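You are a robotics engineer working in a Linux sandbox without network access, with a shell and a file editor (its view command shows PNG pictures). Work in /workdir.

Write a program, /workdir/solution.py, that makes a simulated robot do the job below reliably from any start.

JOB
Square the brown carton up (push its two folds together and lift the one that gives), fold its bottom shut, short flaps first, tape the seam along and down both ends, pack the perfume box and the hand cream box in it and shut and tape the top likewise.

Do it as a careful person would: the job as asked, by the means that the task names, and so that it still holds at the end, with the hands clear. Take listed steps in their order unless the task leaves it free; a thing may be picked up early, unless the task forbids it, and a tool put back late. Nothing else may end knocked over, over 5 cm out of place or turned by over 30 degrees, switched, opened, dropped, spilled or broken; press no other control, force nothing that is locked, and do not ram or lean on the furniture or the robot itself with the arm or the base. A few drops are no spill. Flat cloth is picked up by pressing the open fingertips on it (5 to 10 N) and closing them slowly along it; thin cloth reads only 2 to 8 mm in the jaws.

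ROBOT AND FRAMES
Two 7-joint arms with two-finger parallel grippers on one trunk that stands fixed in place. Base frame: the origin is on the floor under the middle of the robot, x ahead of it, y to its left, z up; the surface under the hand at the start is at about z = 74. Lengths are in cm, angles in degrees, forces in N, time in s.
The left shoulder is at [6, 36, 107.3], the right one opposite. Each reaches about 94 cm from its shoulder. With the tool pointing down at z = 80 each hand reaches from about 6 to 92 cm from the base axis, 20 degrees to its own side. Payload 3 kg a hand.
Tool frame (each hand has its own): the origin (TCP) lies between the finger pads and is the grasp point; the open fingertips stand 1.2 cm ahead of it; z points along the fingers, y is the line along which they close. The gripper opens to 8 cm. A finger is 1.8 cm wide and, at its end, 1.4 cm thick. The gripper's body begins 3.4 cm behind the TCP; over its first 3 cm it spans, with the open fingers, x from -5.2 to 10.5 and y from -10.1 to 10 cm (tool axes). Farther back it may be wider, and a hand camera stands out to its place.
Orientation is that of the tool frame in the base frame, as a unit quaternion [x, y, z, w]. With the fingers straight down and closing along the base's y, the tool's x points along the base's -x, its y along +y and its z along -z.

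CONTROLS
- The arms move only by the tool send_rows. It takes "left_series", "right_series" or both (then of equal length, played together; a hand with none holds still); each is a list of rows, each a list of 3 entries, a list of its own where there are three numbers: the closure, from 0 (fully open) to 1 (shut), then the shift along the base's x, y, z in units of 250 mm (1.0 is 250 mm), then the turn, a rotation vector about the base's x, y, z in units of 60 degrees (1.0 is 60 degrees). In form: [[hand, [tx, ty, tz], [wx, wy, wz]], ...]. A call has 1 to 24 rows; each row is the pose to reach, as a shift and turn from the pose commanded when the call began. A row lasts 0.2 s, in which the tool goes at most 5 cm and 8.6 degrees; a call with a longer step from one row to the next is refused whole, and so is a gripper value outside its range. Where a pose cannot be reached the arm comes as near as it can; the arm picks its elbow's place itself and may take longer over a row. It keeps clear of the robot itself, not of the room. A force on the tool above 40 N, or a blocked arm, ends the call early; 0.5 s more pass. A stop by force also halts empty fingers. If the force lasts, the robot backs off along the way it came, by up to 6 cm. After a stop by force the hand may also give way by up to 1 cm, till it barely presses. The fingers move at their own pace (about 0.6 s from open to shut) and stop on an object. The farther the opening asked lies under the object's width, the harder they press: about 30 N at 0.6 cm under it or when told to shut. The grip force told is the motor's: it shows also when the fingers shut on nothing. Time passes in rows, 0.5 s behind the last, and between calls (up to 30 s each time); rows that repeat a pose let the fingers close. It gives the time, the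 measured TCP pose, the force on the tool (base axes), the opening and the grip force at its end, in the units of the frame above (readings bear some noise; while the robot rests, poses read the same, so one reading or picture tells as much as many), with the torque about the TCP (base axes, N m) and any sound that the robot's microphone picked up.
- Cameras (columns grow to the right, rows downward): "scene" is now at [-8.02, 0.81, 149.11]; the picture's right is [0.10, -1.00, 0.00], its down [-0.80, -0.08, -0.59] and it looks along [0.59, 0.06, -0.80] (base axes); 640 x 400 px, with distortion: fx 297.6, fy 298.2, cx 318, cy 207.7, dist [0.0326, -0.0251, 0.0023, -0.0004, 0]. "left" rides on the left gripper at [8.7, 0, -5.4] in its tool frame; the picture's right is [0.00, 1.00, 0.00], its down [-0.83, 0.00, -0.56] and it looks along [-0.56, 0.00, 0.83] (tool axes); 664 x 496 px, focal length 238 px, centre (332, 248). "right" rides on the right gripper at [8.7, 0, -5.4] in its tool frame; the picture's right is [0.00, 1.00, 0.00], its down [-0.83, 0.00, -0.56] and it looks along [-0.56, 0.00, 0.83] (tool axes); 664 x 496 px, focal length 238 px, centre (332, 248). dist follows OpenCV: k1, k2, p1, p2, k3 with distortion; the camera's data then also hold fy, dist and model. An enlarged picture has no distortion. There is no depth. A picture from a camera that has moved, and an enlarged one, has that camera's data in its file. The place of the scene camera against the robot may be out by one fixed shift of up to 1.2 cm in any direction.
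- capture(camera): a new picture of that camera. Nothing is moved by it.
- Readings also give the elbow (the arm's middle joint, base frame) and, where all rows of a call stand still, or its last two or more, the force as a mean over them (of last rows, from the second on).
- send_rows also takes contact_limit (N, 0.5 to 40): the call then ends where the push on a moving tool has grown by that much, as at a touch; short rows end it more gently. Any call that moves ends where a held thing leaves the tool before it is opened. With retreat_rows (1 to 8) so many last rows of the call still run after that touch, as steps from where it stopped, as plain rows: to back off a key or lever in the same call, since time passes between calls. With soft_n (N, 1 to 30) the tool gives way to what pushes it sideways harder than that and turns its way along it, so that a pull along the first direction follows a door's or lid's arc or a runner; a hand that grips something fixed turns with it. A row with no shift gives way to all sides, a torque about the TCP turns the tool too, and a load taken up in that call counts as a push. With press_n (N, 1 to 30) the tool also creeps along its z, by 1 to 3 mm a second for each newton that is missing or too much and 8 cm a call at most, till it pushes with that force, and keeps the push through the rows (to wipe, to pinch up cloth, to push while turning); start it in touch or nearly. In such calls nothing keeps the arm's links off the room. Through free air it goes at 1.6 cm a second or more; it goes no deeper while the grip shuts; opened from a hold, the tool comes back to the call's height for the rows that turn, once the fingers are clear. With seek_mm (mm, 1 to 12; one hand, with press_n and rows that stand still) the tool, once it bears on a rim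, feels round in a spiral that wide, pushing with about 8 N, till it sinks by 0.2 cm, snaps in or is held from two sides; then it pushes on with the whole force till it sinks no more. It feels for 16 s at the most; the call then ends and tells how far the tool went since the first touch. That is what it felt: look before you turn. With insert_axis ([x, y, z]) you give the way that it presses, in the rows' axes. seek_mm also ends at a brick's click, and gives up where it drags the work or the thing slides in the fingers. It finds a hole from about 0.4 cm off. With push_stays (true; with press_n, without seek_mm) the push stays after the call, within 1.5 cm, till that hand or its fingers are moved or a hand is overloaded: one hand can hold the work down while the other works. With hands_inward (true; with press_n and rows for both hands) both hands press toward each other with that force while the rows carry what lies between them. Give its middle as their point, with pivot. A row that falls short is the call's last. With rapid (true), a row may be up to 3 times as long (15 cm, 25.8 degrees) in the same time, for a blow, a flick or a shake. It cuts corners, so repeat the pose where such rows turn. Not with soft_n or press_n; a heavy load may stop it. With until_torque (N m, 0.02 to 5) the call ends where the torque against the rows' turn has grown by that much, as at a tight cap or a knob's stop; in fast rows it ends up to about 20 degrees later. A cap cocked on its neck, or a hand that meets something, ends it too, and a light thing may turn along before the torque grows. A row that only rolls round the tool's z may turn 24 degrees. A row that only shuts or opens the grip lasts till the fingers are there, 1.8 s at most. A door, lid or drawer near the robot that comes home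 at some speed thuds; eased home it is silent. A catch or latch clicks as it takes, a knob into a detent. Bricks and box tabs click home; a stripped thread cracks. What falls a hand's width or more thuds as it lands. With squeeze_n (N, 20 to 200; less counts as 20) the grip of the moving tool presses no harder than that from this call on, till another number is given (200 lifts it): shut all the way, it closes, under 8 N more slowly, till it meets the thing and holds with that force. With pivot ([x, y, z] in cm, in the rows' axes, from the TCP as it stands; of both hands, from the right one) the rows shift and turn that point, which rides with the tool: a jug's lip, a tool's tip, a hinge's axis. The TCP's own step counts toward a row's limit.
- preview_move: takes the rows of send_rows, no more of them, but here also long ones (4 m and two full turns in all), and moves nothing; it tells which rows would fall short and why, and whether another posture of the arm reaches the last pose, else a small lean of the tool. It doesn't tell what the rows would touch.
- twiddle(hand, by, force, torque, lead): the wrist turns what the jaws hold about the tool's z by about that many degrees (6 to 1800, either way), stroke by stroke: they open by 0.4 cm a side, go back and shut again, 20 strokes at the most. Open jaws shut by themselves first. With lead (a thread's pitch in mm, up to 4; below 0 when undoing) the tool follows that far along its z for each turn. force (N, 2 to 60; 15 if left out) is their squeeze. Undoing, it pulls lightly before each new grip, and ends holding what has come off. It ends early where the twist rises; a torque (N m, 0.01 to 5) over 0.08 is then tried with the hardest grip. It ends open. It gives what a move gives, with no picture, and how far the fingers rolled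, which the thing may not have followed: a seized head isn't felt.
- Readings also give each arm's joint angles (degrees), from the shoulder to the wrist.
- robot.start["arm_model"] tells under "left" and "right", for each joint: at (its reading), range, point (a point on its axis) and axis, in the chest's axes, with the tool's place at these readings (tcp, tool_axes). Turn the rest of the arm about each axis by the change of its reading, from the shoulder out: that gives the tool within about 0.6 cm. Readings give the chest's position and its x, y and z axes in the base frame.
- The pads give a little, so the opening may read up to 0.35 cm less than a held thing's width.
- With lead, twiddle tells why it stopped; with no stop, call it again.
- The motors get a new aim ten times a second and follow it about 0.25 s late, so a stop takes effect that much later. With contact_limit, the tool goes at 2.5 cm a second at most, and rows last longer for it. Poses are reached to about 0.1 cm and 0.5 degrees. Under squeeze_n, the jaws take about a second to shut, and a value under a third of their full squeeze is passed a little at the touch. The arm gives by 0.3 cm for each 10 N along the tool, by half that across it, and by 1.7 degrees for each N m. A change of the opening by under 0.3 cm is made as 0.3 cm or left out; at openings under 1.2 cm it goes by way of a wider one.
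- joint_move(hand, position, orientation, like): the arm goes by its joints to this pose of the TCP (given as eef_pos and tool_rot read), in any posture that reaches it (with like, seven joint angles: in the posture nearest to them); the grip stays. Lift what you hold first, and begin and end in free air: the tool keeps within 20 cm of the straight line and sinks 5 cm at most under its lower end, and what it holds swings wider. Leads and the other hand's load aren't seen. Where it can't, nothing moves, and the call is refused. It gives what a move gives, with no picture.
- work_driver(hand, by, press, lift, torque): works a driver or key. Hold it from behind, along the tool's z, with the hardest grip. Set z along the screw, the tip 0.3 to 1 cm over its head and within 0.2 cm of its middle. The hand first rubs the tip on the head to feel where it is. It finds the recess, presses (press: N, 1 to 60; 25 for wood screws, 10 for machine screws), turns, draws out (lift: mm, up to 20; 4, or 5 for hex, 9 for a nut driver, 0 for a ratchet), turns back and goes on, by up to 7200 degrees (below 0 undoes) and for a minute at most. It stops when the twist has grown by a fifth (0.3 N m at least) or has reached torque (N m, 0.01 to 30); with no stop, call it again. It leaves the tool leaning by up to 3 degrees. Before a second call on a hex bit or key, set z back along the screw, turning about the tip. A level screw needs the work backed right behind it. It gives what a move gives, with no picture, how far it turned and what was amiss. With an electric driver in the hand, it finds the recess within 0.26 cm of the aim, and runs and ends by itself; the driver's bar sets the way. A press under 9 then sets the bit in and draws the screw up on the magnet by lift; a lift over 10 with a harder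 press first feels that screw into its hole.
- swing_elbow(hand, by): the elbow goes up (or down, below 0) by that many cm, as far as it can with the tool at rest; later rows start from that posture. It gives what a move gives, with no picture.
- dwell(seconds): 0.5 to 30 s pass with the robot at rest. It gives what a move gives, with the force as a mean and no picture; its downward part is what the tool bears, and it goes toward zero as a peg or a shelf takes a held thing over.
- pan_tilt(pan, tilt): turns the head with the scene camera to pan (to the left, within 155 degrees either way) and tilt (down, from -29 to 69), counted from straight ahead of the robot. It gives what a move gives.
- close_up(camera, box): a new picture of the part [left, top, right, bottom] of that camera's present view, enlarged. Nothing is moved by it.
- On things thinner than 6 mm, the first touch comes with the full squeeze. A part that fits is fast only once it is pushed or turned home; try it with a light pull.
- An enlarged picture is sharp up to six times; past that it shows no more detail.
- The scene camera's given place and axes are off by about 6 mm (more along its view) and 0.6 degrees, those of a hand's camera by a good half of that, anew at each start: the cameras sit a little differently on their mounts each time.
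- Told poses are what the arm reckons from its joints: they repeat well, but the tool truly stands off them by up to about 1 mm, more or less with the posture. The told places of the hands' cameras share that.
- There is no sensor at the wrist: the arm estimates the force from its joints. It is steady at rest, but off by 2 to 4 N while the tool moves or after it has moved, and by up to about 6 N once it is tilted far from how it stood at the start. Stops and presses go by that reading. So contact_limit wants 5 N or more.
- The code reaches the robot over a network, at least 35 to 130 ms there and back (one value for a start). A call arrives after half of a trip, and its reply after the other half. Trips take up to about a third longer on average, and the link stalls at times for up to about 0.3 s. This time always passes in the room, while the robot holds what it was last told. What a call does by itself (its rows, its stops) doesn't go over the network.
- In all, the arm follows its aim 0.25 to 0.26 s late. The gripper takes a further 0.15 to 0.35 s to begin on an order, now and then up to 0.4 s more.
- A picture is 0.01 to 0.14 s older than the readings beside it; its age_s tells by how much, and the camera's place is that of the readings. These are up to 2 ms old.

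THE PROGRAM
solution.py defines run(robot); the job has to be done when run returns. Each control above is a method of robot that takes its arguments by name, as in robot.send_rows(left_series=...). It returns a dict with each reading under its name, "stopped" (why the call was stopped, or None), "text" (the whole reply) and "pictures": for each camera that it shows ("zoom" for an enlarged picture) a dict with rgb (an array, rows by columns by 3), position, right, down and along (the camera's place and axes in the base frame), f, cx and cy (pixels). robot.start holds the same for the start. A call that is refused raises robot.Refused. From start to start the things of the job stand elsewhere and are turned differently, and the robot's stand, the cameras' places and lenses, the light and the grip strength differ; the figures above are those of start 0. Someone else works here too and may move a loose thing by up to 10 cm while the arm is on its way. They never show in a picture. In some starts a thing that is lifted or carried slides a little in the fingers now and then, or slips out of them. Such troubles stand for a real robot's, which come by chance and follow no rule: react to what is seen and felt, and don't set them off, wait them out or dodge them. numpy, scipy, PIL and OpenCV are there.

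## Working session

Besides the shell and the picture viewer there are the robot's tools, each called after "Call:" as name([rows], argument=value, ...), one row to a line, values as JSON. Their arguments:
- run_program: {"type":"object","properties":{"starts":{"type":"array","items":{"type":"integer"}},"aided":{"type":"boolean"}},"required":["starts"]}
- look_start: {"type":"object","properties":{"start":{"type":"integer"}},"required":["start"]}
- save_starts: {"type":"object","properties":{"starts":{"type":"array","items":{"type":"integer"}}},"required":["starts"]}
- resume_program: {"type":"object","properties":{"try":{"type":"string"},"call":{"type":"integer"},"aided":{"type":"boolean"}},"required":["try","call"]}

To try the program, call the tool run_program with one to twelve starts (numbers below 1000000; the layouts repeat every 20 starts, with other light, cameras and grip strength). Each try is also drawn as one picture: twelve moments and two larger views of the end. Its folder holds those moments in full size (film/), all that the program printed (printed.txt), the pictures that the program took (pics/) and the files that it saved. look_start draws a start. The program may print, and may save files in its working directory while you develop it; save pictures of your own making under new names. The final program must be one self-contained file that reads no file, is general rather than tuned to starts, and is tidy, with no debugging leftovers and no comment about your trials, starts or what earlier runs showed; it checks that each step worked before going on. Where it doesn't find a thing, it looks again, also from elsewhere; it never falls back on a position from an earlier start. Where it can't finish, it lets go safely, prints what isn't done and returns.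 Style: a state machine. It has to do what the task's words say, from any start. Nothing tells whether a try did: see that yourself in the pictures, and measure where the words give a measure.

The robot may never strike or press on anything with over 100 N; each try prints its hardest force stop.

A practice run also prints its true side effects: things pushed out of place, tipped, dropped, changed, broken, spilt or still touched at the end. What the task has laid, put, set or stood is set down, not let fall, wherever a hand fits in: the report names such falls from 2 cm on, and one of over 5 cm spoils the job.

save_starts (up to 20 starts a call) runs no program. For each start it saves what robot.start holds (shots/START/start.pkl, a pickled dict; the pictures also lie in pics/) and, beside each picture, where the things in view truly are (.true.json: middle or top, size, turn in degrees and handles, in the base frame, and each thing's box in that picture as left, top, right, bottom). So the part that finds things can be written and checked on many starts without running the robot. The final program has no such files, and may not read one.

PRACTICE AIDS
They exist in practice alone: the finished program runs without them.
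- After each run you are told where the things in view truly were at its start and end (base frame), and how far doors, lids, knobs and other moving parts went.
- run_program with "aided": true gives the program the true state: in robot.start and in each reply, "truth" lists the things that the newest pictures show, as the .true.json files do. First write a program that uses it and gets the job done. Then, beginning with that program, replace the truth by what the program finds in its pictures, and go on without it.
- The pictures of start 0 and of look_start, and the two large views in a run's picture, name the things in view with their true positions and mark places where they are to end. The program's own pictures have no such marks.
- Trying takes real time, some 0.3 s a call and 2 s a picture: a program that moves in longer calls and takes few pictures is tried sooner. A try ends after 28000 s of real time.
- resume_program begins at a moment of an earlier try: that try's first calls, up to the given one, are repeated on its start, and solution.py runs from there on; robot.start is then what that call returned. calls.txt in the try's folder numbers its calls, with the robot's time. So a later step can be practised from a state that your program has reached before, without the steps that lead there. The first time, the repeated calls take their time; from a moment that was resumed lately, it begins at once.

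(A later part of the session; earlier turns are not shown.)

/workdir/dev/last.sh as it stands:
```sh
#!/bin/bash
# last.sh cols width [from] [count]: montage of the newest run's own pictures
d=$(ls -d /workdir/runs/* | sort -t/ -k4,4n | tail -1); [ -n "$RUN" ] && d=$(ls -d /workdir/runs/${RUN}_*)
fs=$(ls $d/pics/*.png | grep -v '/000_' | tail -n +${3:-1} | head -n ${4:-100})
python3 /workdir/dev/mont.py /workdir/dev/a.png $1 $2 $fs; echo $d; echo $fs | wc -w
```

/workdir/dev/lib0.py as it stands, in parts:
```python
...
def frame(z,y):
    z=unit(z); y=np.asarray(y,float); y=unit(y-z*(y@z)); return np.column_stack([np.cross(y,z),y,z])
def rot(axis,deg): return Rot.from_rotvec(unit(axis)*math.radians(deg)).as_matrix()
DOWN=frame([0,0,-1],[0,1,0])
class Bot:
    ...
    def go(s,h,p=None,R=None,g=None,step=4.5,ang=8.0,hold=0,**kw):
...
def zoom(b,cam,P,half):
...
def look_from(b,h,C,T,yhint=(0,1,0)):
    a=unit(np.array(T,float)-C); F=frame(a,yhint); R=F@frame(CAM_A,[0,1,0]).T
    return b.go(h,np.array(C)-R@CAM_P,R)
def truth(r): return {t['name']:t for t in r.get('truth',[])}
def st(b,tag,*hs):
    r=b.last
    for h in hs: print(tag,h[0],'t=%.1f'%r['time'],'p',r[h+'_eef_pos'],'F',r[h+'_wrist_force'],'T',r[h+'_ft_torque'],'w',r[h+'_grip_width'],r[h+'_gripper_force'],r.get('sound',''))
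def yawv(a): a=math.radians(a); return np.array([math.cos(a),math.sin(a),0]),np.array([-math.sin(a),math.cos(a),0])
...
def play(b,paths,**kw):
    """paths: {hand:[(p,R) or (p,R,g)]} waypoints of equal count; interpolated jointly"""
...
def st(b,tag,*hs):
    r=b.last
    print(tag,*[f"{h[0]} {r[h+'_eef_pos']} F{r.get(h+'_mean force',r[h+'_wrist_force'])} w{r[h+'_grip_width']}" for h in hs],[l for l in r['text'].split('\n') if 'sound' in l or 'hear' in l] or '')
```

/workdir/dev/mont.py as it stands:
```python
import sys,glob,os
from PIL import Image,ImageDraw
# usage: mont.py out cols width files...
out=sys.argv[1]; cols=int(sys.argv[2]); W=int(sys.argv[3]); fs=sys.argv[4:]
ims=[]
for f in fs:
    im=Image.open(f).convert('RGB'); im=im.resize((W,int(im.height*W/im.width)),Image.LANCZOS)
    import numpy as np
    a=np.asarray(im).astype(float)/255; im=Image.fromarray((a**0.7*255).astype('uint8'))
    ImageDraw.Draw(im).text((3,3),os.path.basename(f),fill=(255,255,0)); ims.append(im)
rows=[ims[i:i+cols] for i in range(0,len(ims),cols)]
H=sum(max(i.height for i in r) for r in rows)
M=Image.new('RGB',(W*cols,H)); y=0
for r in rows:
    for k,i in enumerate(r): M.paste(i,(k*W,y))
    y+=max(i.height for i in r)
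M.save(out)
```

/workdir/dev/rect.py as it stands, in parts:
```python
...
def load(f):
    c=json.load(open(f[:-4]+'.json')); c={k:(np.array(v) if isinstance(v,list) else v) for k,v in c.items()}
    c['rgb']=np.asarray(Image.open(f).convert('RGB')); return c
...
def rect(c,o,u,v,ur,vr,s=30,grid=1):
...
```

View /workdir/dev/a.png

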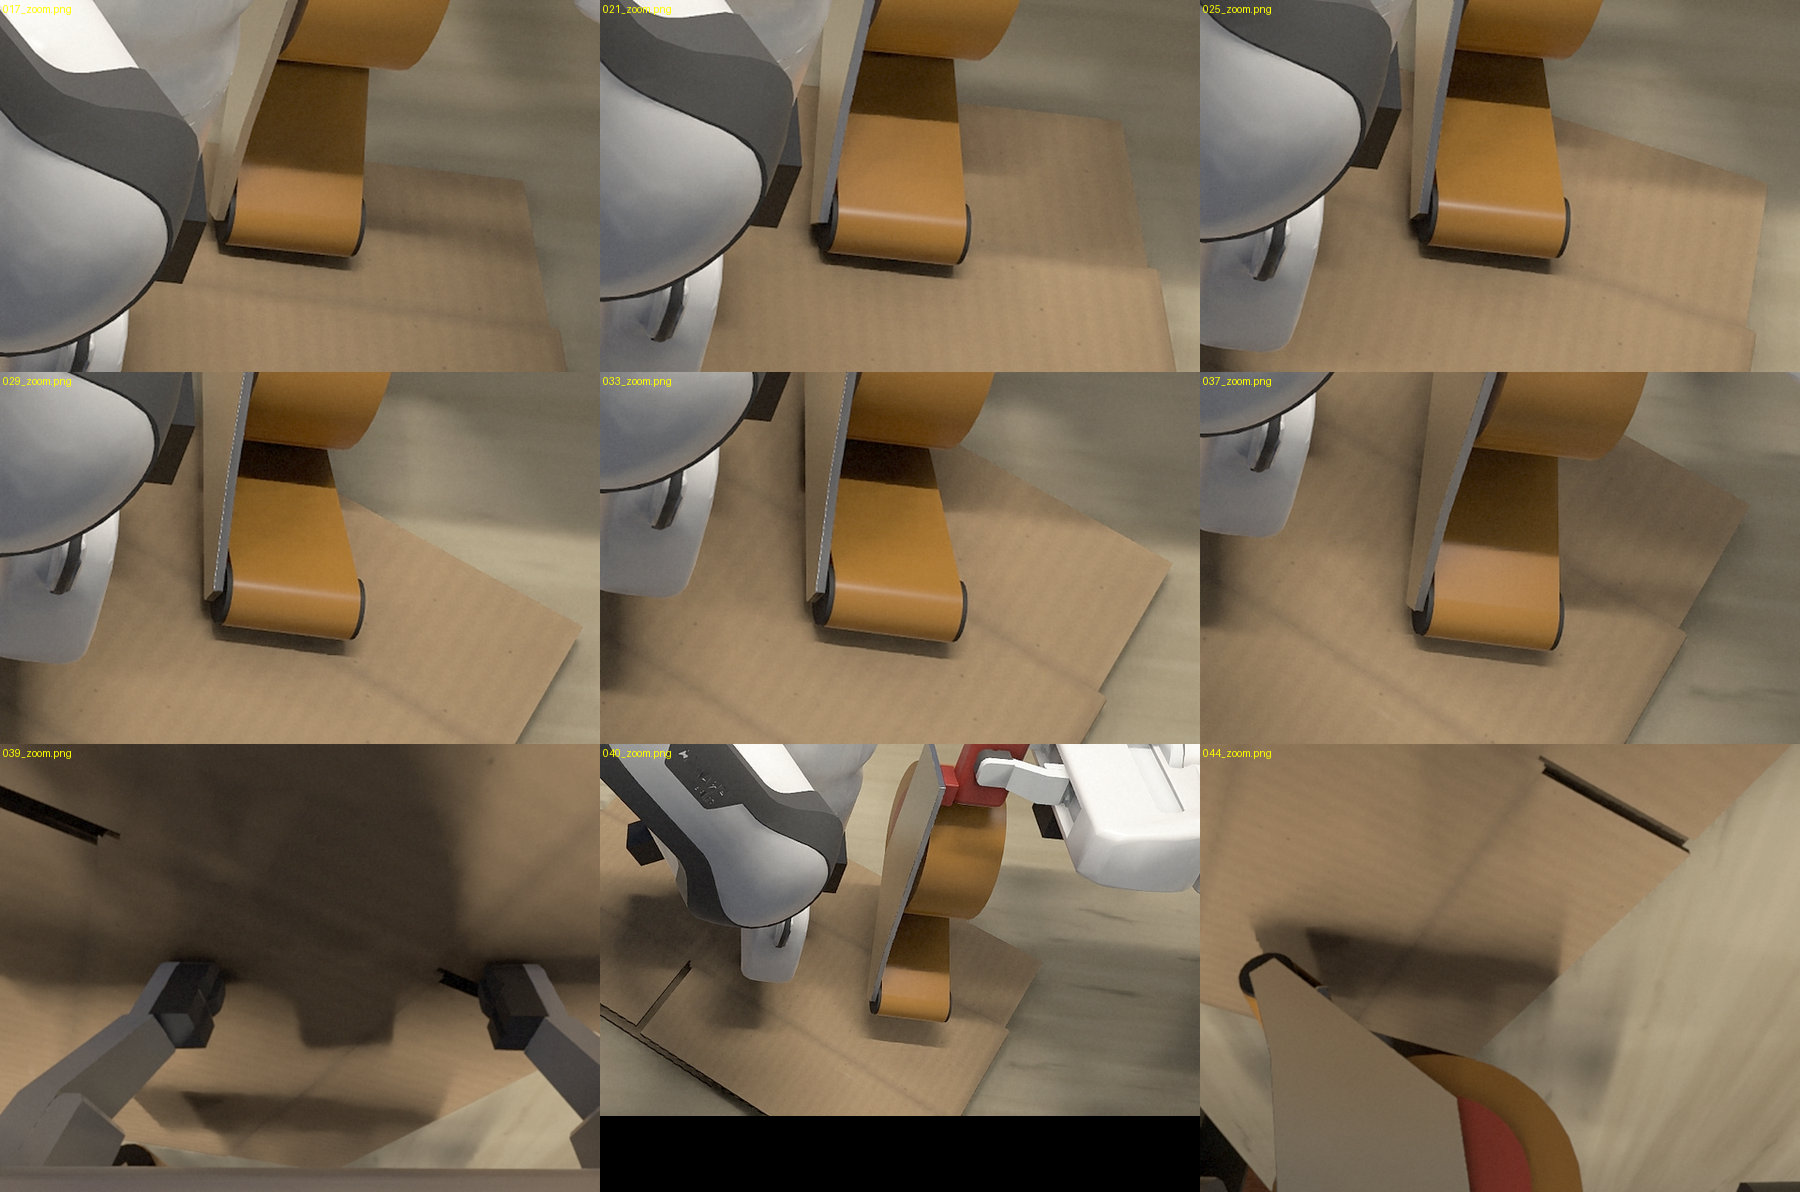

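```bash
cd /workdir; cat dev/lib0.py > solution.py; cat >> solution.py <<'E'
def run(robot):
    b=Bot(robot); T=truth(robot.start); g=T['red tape gun']; c=np.array(g['centre']); u,v=yawv(g['yaw'])
    G=lambda x,y,z: c+u*x+v*y+Z*z
    R=frame(-Z,v)
    play(b,{'right':[(G(-6,-1.6,12),R),(G(-6,-1.6,0),R)]}); b.go('right',g=1,hold=5)
    ROL=np.array([-20.15,-3.45,0]); X=np.array([1.,0,0]); Y=np.array([0,1.,0])
    y0=-19
    b.go('right',G(-6,-1.6,10),step=2); b.go('right',[60,-35,102],rot(X,90)@DOWN)
    W=frame(Y,X)
    RL=DOWN
    play(b,{'left':[([36,y0,85],RL),([36,y0,76.6],RL)]}); b.go('left',[36,y0,75],contact_limit=8); b.go('left',b.cmd['left'][0]-Z*0.9,hold=2); st(b,'pin','left')
    def P(x,z,n): Q=rot(Y,n)@W; return (np.array([x,y0,76.45+z])-Q@ROL,Q)
    x=56; n0=30
    b.go('right',*P(x,6,30)); b.go('right',*P(x,1.5,30),hold=3); st(b,'free','right')
    b.go('right',*P(x,-2,30),contact_limit=6); z0=(b.cmd['right'][0]+b.cmd['right'][1]@ROL)[2]-76.45; print('z0',z0)
    for i in range(13):
        x-=1
        b.go('right',*P(x,z0-0.4,30),step=0.3,hold=2); st(b,x,'right','left')
        if i%3==0: zoom(b,'left',[x,y0,76],8)
    b.go('right',*P(x,2,20),step=0.5,hold=2); st(b,'up','right'); zoom(b,'left',[x+3,y0,76],10); zoom(b,'scene',[48,y0,76],20)
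    b.go('left',[36,y0,85]);b.go('left',[45,10,95]); b.go('left',[47,5,95],frame(-Z,X)); look_from(b,'left',[48,5,95],[48,y0,76],yhint=X); zoom(b,'left',[48,y0,76],15); print([k for k in b.truth if 'brown' not in k])
E
```

```text
(no output)
```

Call:
run_program(starts=[3], aided=true)

```text
start 3: the program ran to its end; ended at 61 s after 36 calls; force stops 0; side effects: parcel gun is still touched; picture: runs/017_start3/film.png
truly, at the start (base frame, cm): brown carton middle [45.5, -8.5, 74.2], turned -90.0 degrees; perfume box middle [49.5, 28.8, 76.4], turned -154.0 degrees; brown carton inside top [41.2, -8.5, 81.8], turned -90.0 degrees; hand cream box middle [55.3, 18.2, 76.2], turned -149.0 degrees; brown carton back top flap middle [54.1, -23.5, 75.1], turned to 0.0 degrees (shut 90.0, open 0.0); wooden tray middle [52.4, 23.5, 74.6], turned -61.0 degrees; brown carton back wall middle [45.5, -23.5, 75.1], turned to 178.0 degrees (shut 90.0, open 0.0); brown carton front top flap middle [54.1, -8.5, 74.2], turned to 0.0 degrees (shut 90.0, open 0.0); brown carton left top flap middle [53.7, -5.0, 74.8], turned to 0.0 degrees (shut 90.0, open 0.0); brown carton left wall middle [45.5, -5.0, 74.8], turned to 2.0 degrees (shut 90.0, open 0.0); carton leaflet middle [85.5, -16.0, 87.3], turned -90.0 degrees; brown carton back bottom flap middle [36.8, -23.5, 75.1], turned to 0.0 degrees (shut 90.0, open 0.0); brown carton front bottom flap middle [36.8, -8.5, 74.2], turned to 0.0 degrees (shut 90.0, open 0.0); brown carton left bottom flap middle [37.2, -5.0, 74.8], turned to 0.0 degrees (shut 90.0, open 0.0); red tape gun middle [47.6, -47.0, 76.9], turned 0.0 degrees
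truly, at the end (base frame, cm): brown carton middle [39.0, -8.6, 74.2], turned -90.0 degrees; perfume box middle [49.5, 28.8, 76.4], turned -154.0 degrees; brown carton inside top [34.8, -8.5, 81.8], turned -90.0 degrees; hand cream box middle [55.3, 18.2, 76.2], turned -149.0 degrees; red tape gun middle [52.7, -19.0, 90.0], turned -180.0 degrees; brown carton left top flap middle [47.3, -5.1, 74.8], turned to 0.0 degrees (shut 90.0, open 0.0); brown carton front top flap middle [47.7, -8.6, 74.2], turned to 0.0 degrees (shut 90.0, open 0.0); brown carton left wall middle [39.1, -5.1, 74.8], turned to 2.0 degrees (shut 90.0, open 0.0); brown carton back top flap middle [47.6, -23.6, 75.1], turned to 0.5 degrees (shut 90.0, open 0.0); brown carton left bottom flap middle [30.8, -5.0, 74.8], turned to 0.0 degrees (shut 90.0, open 0.0); brown carton back wall middle [39.0, -23.6, 75.1], turned to 178.0 degrees (shut 90.0, open 0.0); brown carton front bottom flap middle [30.4, -8.5, 74.2], turned to 0.0 degrees (shut 90.0, open 0.0); brown carton back bottom flap middle [30.3, -23.5, 75.1], turned to 0.5 degrees (shut 90.0, open 0.0); wooden tray middle [52.4, 23.5, 74.6], turned -61.0 degrees; carton leaflet middle [85.5, -16.0, 87.3], turned -90.0 degrees
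truly, parts that move: brown carton back top flap turns from 90 (shut) to 0 (open) degrees: 0 at the start, 0 to 0.6 on the way, 0.5 at the end; brown carton back wall turns from 90 (shut) to 0 (open) degrees: 178 at the start, 178 to 178 on the way, 178 at the end; brown carton front top flap turns from 90 (shut) to 0 (open) degrees: 0 at the start, 0 to 0 on the way, 0 at the end; brown carton left top flap turns from 90 (shut) to 0 (open) degrees: 0 at the start, 0 to 0 on the way, 0 at the end; brown carton left wall turns from 90 (shut) to 0 (open) degrees: 2 at the start, 2 to 2 on the way, 2 at the end; brown carton back bottom flap turns from 90 (shut) to 0 (open) degrees: 0 at the start, 0 to 0.6 on the way, 0.5 at the end; brown carton front bottom flap turns from 90 (shut) to 0 (open) degrees: 0 at the start, 0 to 0 on the way, 0 at the end; brown carton left bottom flap turns from 90 (shut) to 0 (open) degrees: 0 at the start, 0 to 0 on the way, 0 at the end
pin l [36.09, -18.95, 76.45] F[-6.69, 6.57, 18.28] w8.0 
free r [69.01, -19.03, 93.65] F[0.27, 0.47, -5.68] w2.2 
z0 0.08150699590946431
55 r [68.05, -18.94, 92.08] F[2.73, 0.58, 2.24] w2.2 l [36.09, -18.96, 76.48] F[-1.84, 1.24, 0.1] w8.0 
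54 r [67.09, -18.94, 92.11] F[3.22, 0.75, 4.5] w2.18 l [36.09, -18.96, 76.48] F[-1.8, 1.02, 0.01] w8.0 
53 r [66.03, -18.94, 92.08] F[3.59, 1.47, 1.95] w2.18 l [36.09, -18.96, 76.48] F[-1.93, 1.01, 0.02] w8.0 
52 r [65.12, -18.93, 92.15] F[5.16, 1.52, 4.63] w2.18 l [36.08, -18.96, 76.48] F[-2.09, 0.93, 0.02] w8.0 
51 r [64.13, -18.93, 92.16] F[3.37, 0.75, 4.14] w2.18 l [36.09, -18.96, 76.48] F[-2.12, 1.05, 0.16] w8.0 
50 r [63.08, -18.94, 92.04] F[1.48, 1.18, 3.03] w2.18 l [36.08, -18.96, 76.48] F[-2.18, 1.03, 0.16] w8.0 
49 r [62.19, -18.96, 92.23] F[6.4, -0.33, 4.74] w2.18 l [36.08, -18.96, 76.48] F[-2.54, 0.95, 0.33] w8.0 
48 r [61.15, -18.96, 92.14] F[5.03, -0.76, 4.93] w2.18 l [36.08, -18.97, 76.49] F[-2.93, 0.95, 0.63] w8.0 
47 r [60.21, -18.96, 92.23] F[6.23, 0.43, 4.52] w2.18 l [36.08, -18.96, 76.5] F[-2.97, 1.05, 0.34] w8.0 
46 r [59.23, -18.97, 92.21] F[6.79, 1.32, 5.81] w2.18 l [36.07, -18.96, 76.51] F[-3.58, 1.06, 0.63] w8.0 
45 r [58.27, -18.97, 92.2] F[7.57, -0.21, 6.33] w2.18 l [36.07, -18.97, 76.51] F[-3.53, 1.08, 0.27] w8.0 
44 r [57.21, -18.97, 92.26] F[8.33, 0.03, 6.96] w2.18 l [36.07, -18.96, 76.52] F[-3.59, 1.52, 0.4] w8.0 
43 r [56.25, -18.99, 92.25] F[8.43, -0.01, 5.96] w2.18 l [36.07, -18.96, 76.51] F[-4.25, 1.34, 1.3] w8.0 
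up r [53.09, -18.95, 96.14] F[1.03, 0.89, -5.23] w2.2 
['perfume box', 'hand cream box', 'red tape gun', 'wooden tray', 'carton leaflet']
```

```bash
cd /workdir; dev/last.sh 3 600
```

```text
/workdir/runs/017_start3
8
```

View /workdir/dev/a.png

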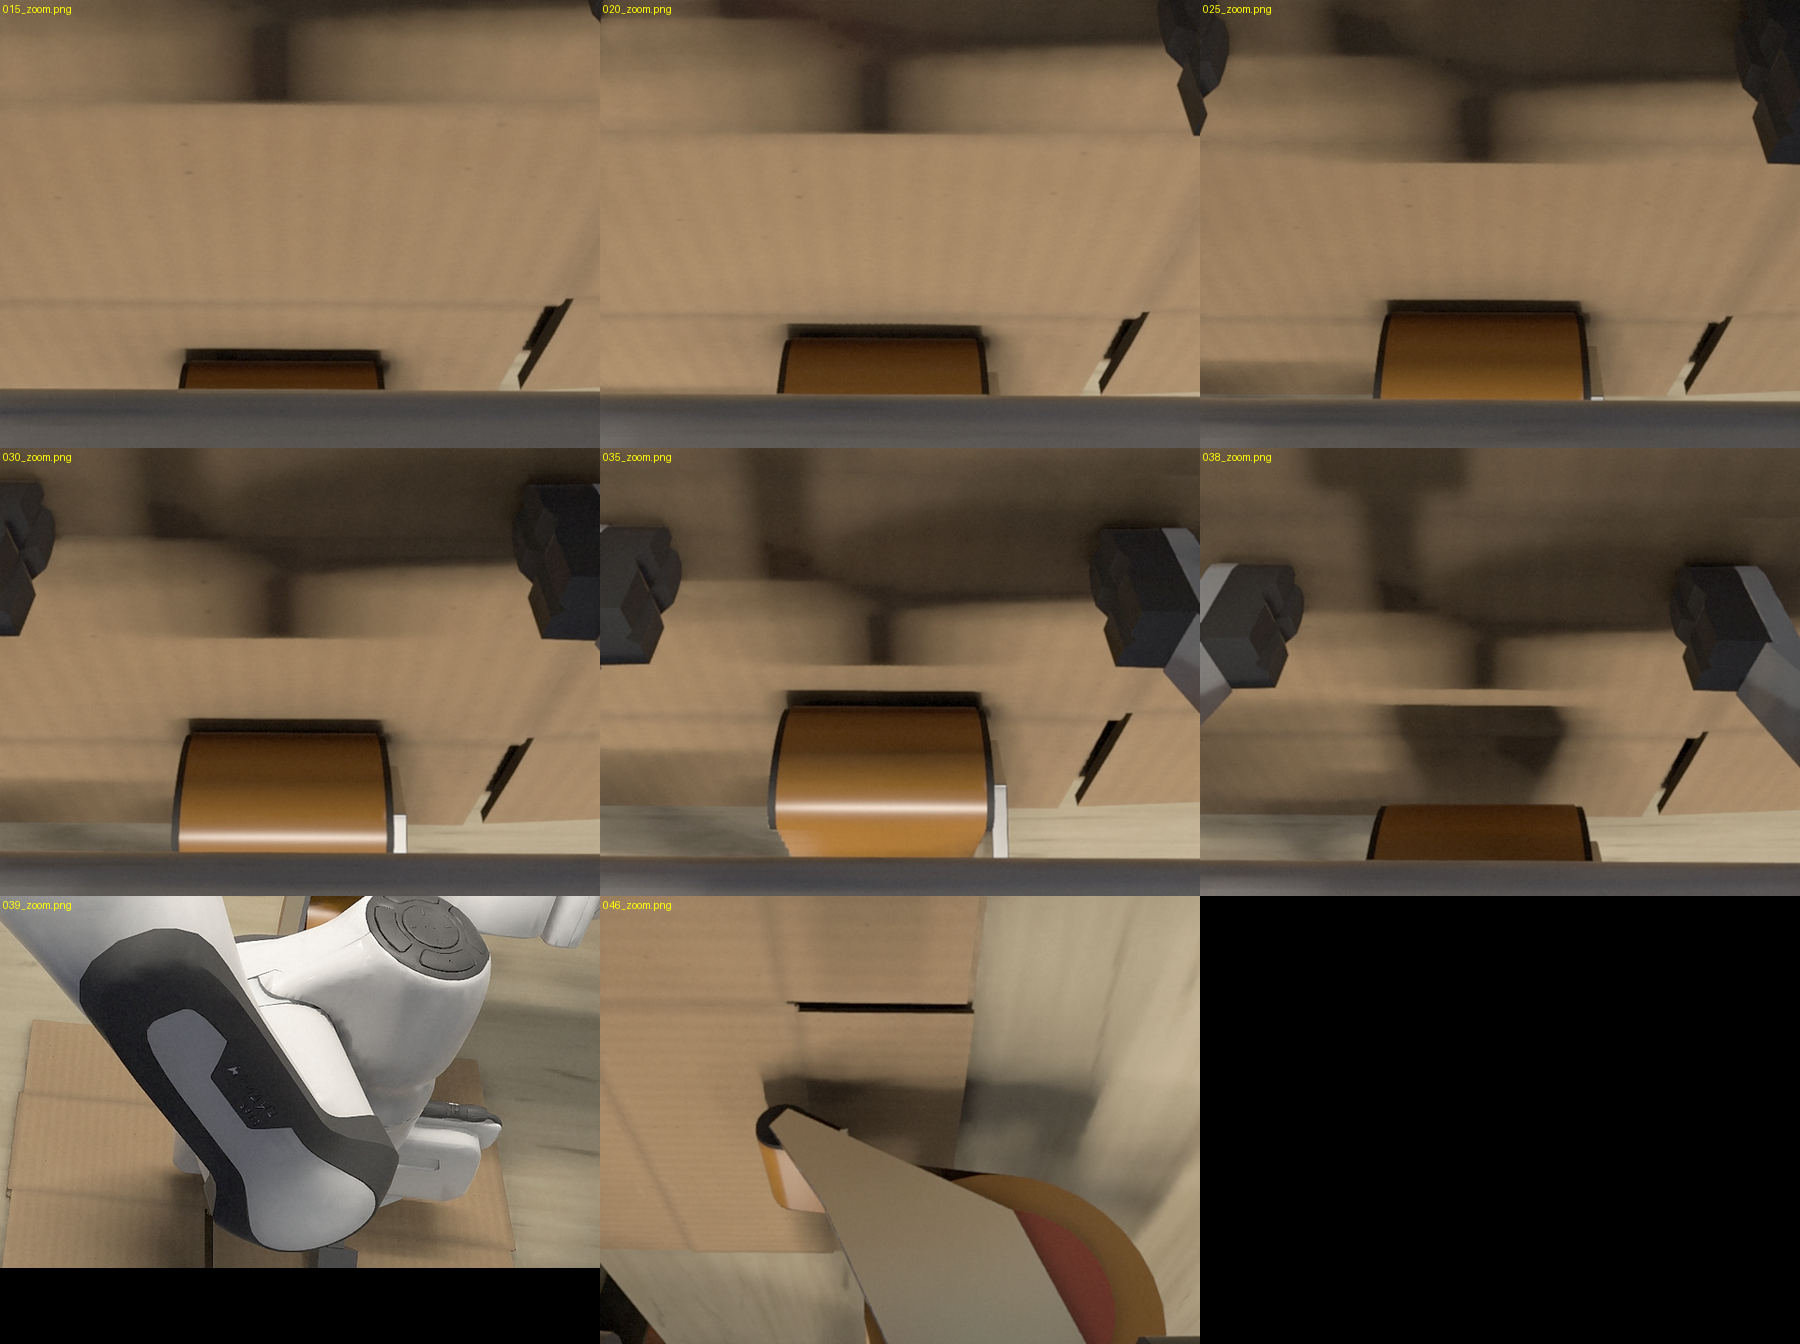

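```bash
cd /workdir; cat > /tmp/a.py <<'E'
import sys; sys.path.insert(0,'dev')
from rect import *
import glob
ims=[]
for f in sorted(glob.glob('runs/017_start3/pics/0[123]*_zoom.png'))[:6]:
    c=load(f); ims.append(rect(c,[0,0,75.25],[1,0,0],[0,1,0],(34,62),(-24,-10),s=25))
im=np.vstack([np.hstack(ims[i:i+2]) for i in (0,2,4)])
Image.fromarray(im).save('dev/a.png')
E
python3 /tmp/a.py; cat runs/017_start3/calls.txt | cut -c1-200 | head -40
```

```text
1 2.8 s send_rows
2 5.4 s send_rows
3 7.0 s send_rows
4 10.1 s send_rows
5 14.0 s send_rows
6 15.2 s send_rows
7 16.4 s send_rows
8 20.3 s send_rows
9 21.7 s send_rows
10 23.4 s send_rows
11 25.2 s send_rows
12 25.3 s close_up
13 27.1 s send_rows
14 28.9 s send_rows
15 30.8 s send_rows
16 30.9 s close_up
17 32.7 s send_rows
18 34.5 s send_rows
19 36.4 s send_rows
20 36.5 s close_up
21 38.3 s send_rows
22 40.1 s send_rows
23 42.0 s send_rows
24 42.0 s close_up
25 43.9 s send_rows
26 45.7 s send_rows
27 47.5 s send_rows
28 47.6 s close_up
29 50.9 s send_rows
30 51.0 s close_up
31 51.1 s close_up
32 53.1 s send_rows
33 56.0 s send_rows
34 59.9 s send_rows
35 61.1 s send_rows
36 61.3 s close_up
```

View /workdir/dev/a.png

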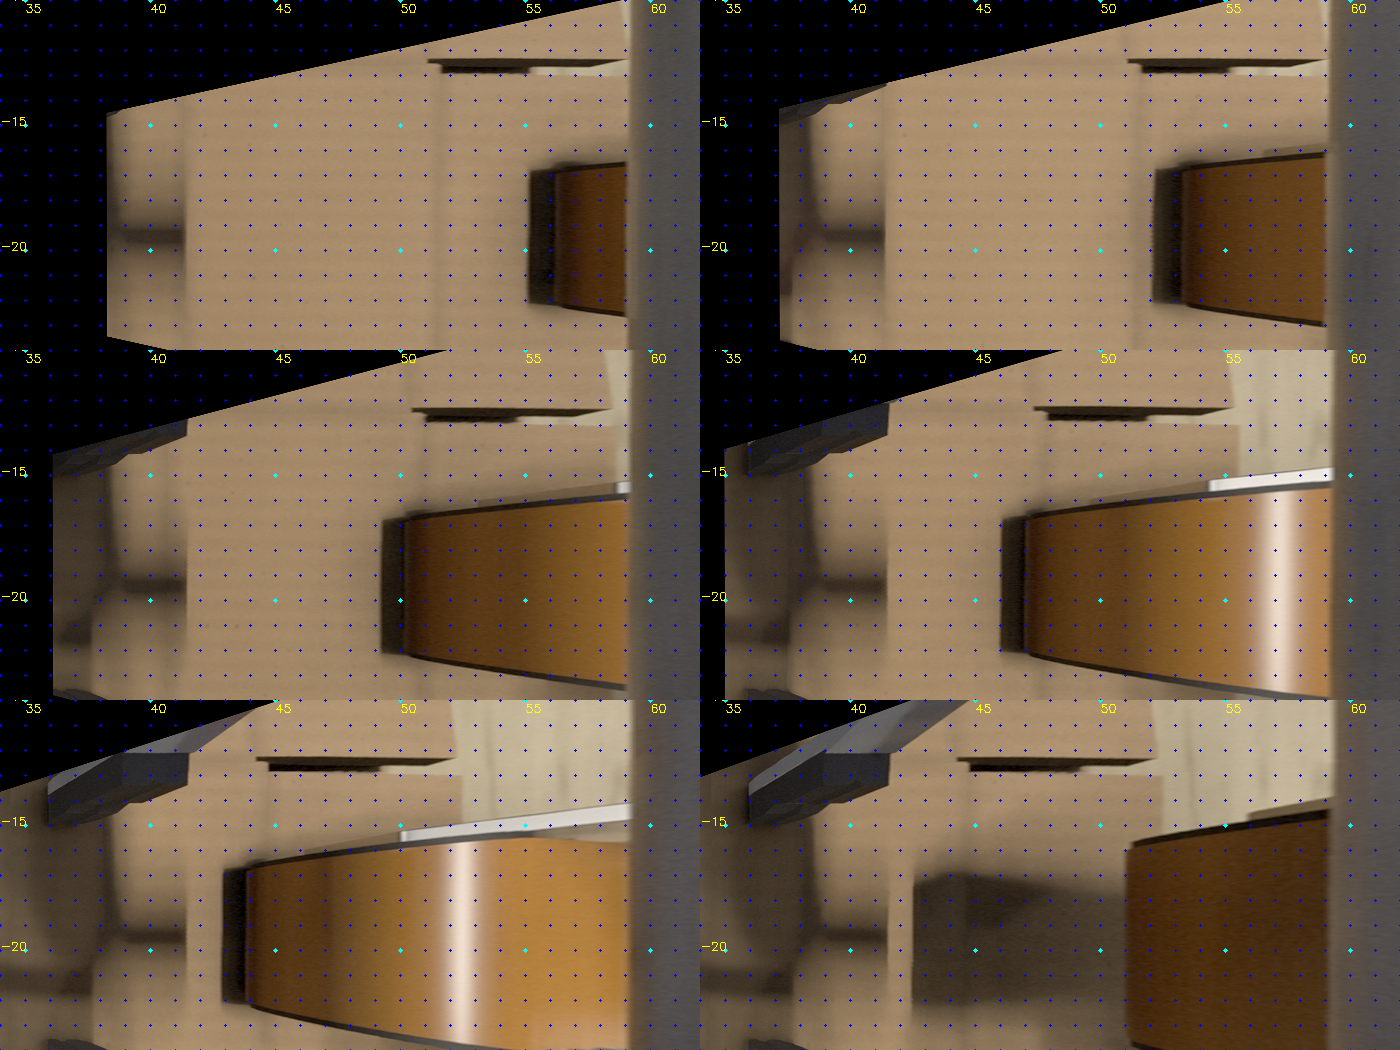

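```bash
cd /workdir; cat >> dev/lib0.py <<'E'
_play=play
def play(b,paths,**kw):
    n=len(next(iter(paths.values())))
    for h in getattr(b,'keep',()):
        if h not in paths: paths={**paths,h:[(None,None)]*n}
    return _play(b,paths,**kw)
X=np.array([1.,0,0]); Y=np.array([0,1.,0])
E
cat dev/lib0.py > solution.py; cat >> solution.py <<'E'
def run(robot):
    b=Bot(robot); ROL=np.array([-20.15,-3.45,0]); W=frame(Y,X); y0=-19
    b.go('left',[36,y0,85],DOWN); b.go('left',[36,y0,76.6])
    def P(x,z,n): Q=rot(Y,n)@W; return (np.array([x,y0,76.45+z])-Q@ROL,Q)
    b.grip['right']=1
    x=49; N=10
    b.go('right',*P(x,6,N)); b.go('right',*P(x,1.5,N),hold=3); st(b,'free','right')
    b.go('right',*P(x,-2,N),contact_limit=6); z0=(b.cmd['right'][0]+b.cmd['right'][1]@ROL)[2]-76.45; print('z0',z0)
    b.go('left',[36,y0,75],contact_limit=8); b.go('left',b.cmd['left'][0]-Z*0.9,hold=2); st(b,'pin','left'); b.keep=['left']
    for i in range(8):
        b.go('right',*P(x,z0-0.4,N),step=0.3,hold=2); st(b,x,'right','left')
        if i%3==1: zoom(b,'left',[x,y0,76],8)
        x-=1
    x+=1; b.keep=[]
    b.go('left',[36,y0,85]);b.go('left',[36,10,95]); b.go('left',[47,5,95],frame(-Z,X)); look_from(b,'left',[48,5,90],[48,y0,76],yhint=X); zoom(b,'left',[46,y0,76],10); print([k for k in b.truth if 'brown' not in k])
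    b.go('right',*P(x,2,N),step=0.5,hold=2); st(b,'up','right'); zoom(b,'left',[x+3,y0,76],10); zoom(b,'scene',[48,y0,76],20)
E
```

```text
(no output)
```

Call:
resume_program(try="017_start3", call=4, aided=true)

```text
start 3: the program ran to its end; ended at 49 s after 27 calls; force stops 0; side effects: parcel gun is still touched; picture: runs/018_start3/film.png
truly, at the start (base frame, cm): brown carton middle [45.5, -8.5, 74.2], turned -90.0 degrees; perfume box middle [49.5, 28.8, 76.4], turned -154.0 degrees; brown carton inside top [41.2, -8.5, 81.8], turned -90.0 degrees; hand cream box middle [55.3, 18.2, 76.2], turned -149.0 degrees; brown carton back top flap middle [54.1, -23.5, 75.1], turned to 0.0 degrees (shut 90.0, open 0.0); wooden tray middle [52.4, 23.5, 74.6], turned -61.0 degrees; brown carton back wall middle [45.5, -23.5, 75.1], turned to 178.0 degrees (shut 90.0, open 0.0); brown carton front top flap middle [54.1, -8.5, 74.2], turned to 0.0 degrees (shut 90.0, open 0.0); brown carton left top flap middle [53.7, -5.0, 74.8], turned to 0.0 degrees (shut 90.0, open 0.0); brown carton left wall middle [45.5, -5.0, 74.8], turned to 2.0 degrees (shut 90.0, open 0.0); carton leaflet middle [85.5, -16.0, 87.3], turned -90.0 degrees; brown carton back bottom flap middle [36.8, -23.5, 75.1], turned to 0.0 degrees (shut 90.0, open 0.0); brown carton front bottom flap middle [36.8, -8.5, 74.2], turned to 0.0 degrees (shut 90.0, open 0.0); brown carton left bottom flap middle [37.2, -5.0, 74.8], turned to 0.0 degrees (shut 90.0, open 0.0); red tape gun middle [47.6, -47.0, 76.9], turned 0.0 degrees
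truly, at the end (base frame, cm): brown carton middle [45.5, -8.6, 74.2], turned -90.0 degrees; perfume box middle [49.5, 28.8, 76.4], turned -154.0 degrees; brown carton inside top [41.3, -8.6, 81.8], turned -90.0 degrees; hand cream box middle [55.3, 18.2, 76.2], turned -149.0 degrees; red tape gun middle [49.6, -19.0, 91.5], turned 180.0 degrees; brown carton left wall middle [45.5, -5.1, 74.8], turned to 2.0 degrees (shut 90.0, open 0.0); brown carton left top flap middle [53.7, -5.1, 74.8], turned to 0.0 degrees (shut 90.0, open 0.0); brown carton front top flap middle [54.1, -8.6, 74.2], turned to 0.0 degrees (shut 90.0, open 0.0); brown carton left bottom flap middle [37.2, -5.1, 74.8], turned to 0.0 degrees (shut 90.0, open 0.0); brown carton front bottom flap middle [36.8, -8.6, 74.2], turned to 0.1 degrees (shut 90.0, open 0.0); brown carton back wall middle [45.5, -23.6, 75.1], turned to 178.0 degrees (shut 90.0, open 0.0); brown carton back top flap middle [54.1, -23.6, 75.1], turned to 0.0 degrees (shut 90.0, open 0.0); brown carton back bottom flap middle [36.9, -23.6, 75.1], turned to 0.5 degrees (shut 90.0, open 0.0); brown carton right bottom flap middle [37.3, -27.1, 74.4], turned to -0.1 degrees (shut 90.0, open 0.0); wooden tray middle [52.4, 23.5, 74.6], turned -61.0 degrees; carton leaflet middle [85.5, -16.0, 87.3], turned -90.0 degrees
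truly, parts that move: brown carton back top flap turns from 90 (shut) to 0 (open) degrees: 0 at the start, 0 to 0 on the way, 0 at the end; brown carton back wall turns from 90 (shut) to 0 (open) degrees: 178 at the start, 178 to 178 on the way, 178 at the end; brown carton front top flap turns from 90 (shut) to 0 (open) degrees: 0 at the start, 0 to 0 on the way, 0 at the end; brown carton left top flap turns from 90 (shut) to 0 (open) degrees: 0 at the start, 0 to 0 on the way, 0 at the end; brown carton left wall turns from 90 (shut) to 0 (open) degrees: 2 at the start, 2 to 2 on the way, 2 at the end; brown carton back bottom flap turns from 90 (shut) to 0 (open) degrees: 0 at the start, 0 to 0.6 on the way, 0.5 at the end; brown carton front bottom flap turns from 90 (shut) to 0 (open) degrees: 0 at the start, 0 to 0.1 on the way, 0.1 at the end; brown carton left bottom flap turns from 90 (shut) to 0 (open) degrees: 0 at the start, 0 to 0 on the way, 0 at the end
free r [55.95, -18.96, 97.18] F[1.25, -0.04, -5.88] w2.2 
z0 0.020910169149132685
pin l [36.17, -18.98, 76.46] F[-6.9, 6.73, 17.82] w8.0 
49 r [55.89, -18.97, 95.64] F[2.72, 0.32, 5.16] w2.2 l [36.17, -18.98, 76.46] F[-6.53, 6.38, 17.61] w8.0 
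48 r [54.9, -18.93, 95.69] F[1.99, -0.06, 3.58] w2.2 l [36.17, -18.99, 76.46] F[-6.53, 6.35, 17.59] w8.0 
47 r [53.96, -18.93, 95.67] F[1.59, -0.31, 6.57] w2.2 l [36.17, -18.99, 76.46] F[-6.48, 6.13, 17.48] w8.0 
46 r [52.98, -18.93, 95.65] F[2.85, 0.9, 5.31] w2.2 l [36.17, -18.99, 76.46] F[-6.39, 6.14, 17.45] w8.0 
45 r [52.0, -18.92, 95.67] F[3.31, 0.11, 5.54] w2.2 l [36.17, -18.99, 76.46] F[-6.39, 6.14, 17.46] w8.0 
44 r [50.92, -18.98, 95.65] F[1.89, 1.08, 3.76] w2.2 l [36.17, -19.0, 76.46] F[-6.48, 6.07, 17.54] w8.0 
43 r [49.96, -18.97, 95.67] F[1.7, -0.74, 3.55] w2.2 l [36.17, -19.0, 76.46] F[-6.42, 5.97, 17.53] w8.0 
42 r [48.94, -18.98, 95.67] F[1.24, 0.67, 3.24] w2.2 l [36.17, -19.0, 76.46] F[-6.37, 5.94, 17.46] w8.0 
['perfume box', 'hand cream box', 'red tape gun', 'wooden tray', 'carton leaflet']
up r [48.91, -19.03, 97.69] F[0.43, -0.36, -5.94] w2.2
```

```bash
cd /workdir; dev/last.sh 3 600
```

```text
/workdir/runs/018_start3
7
```

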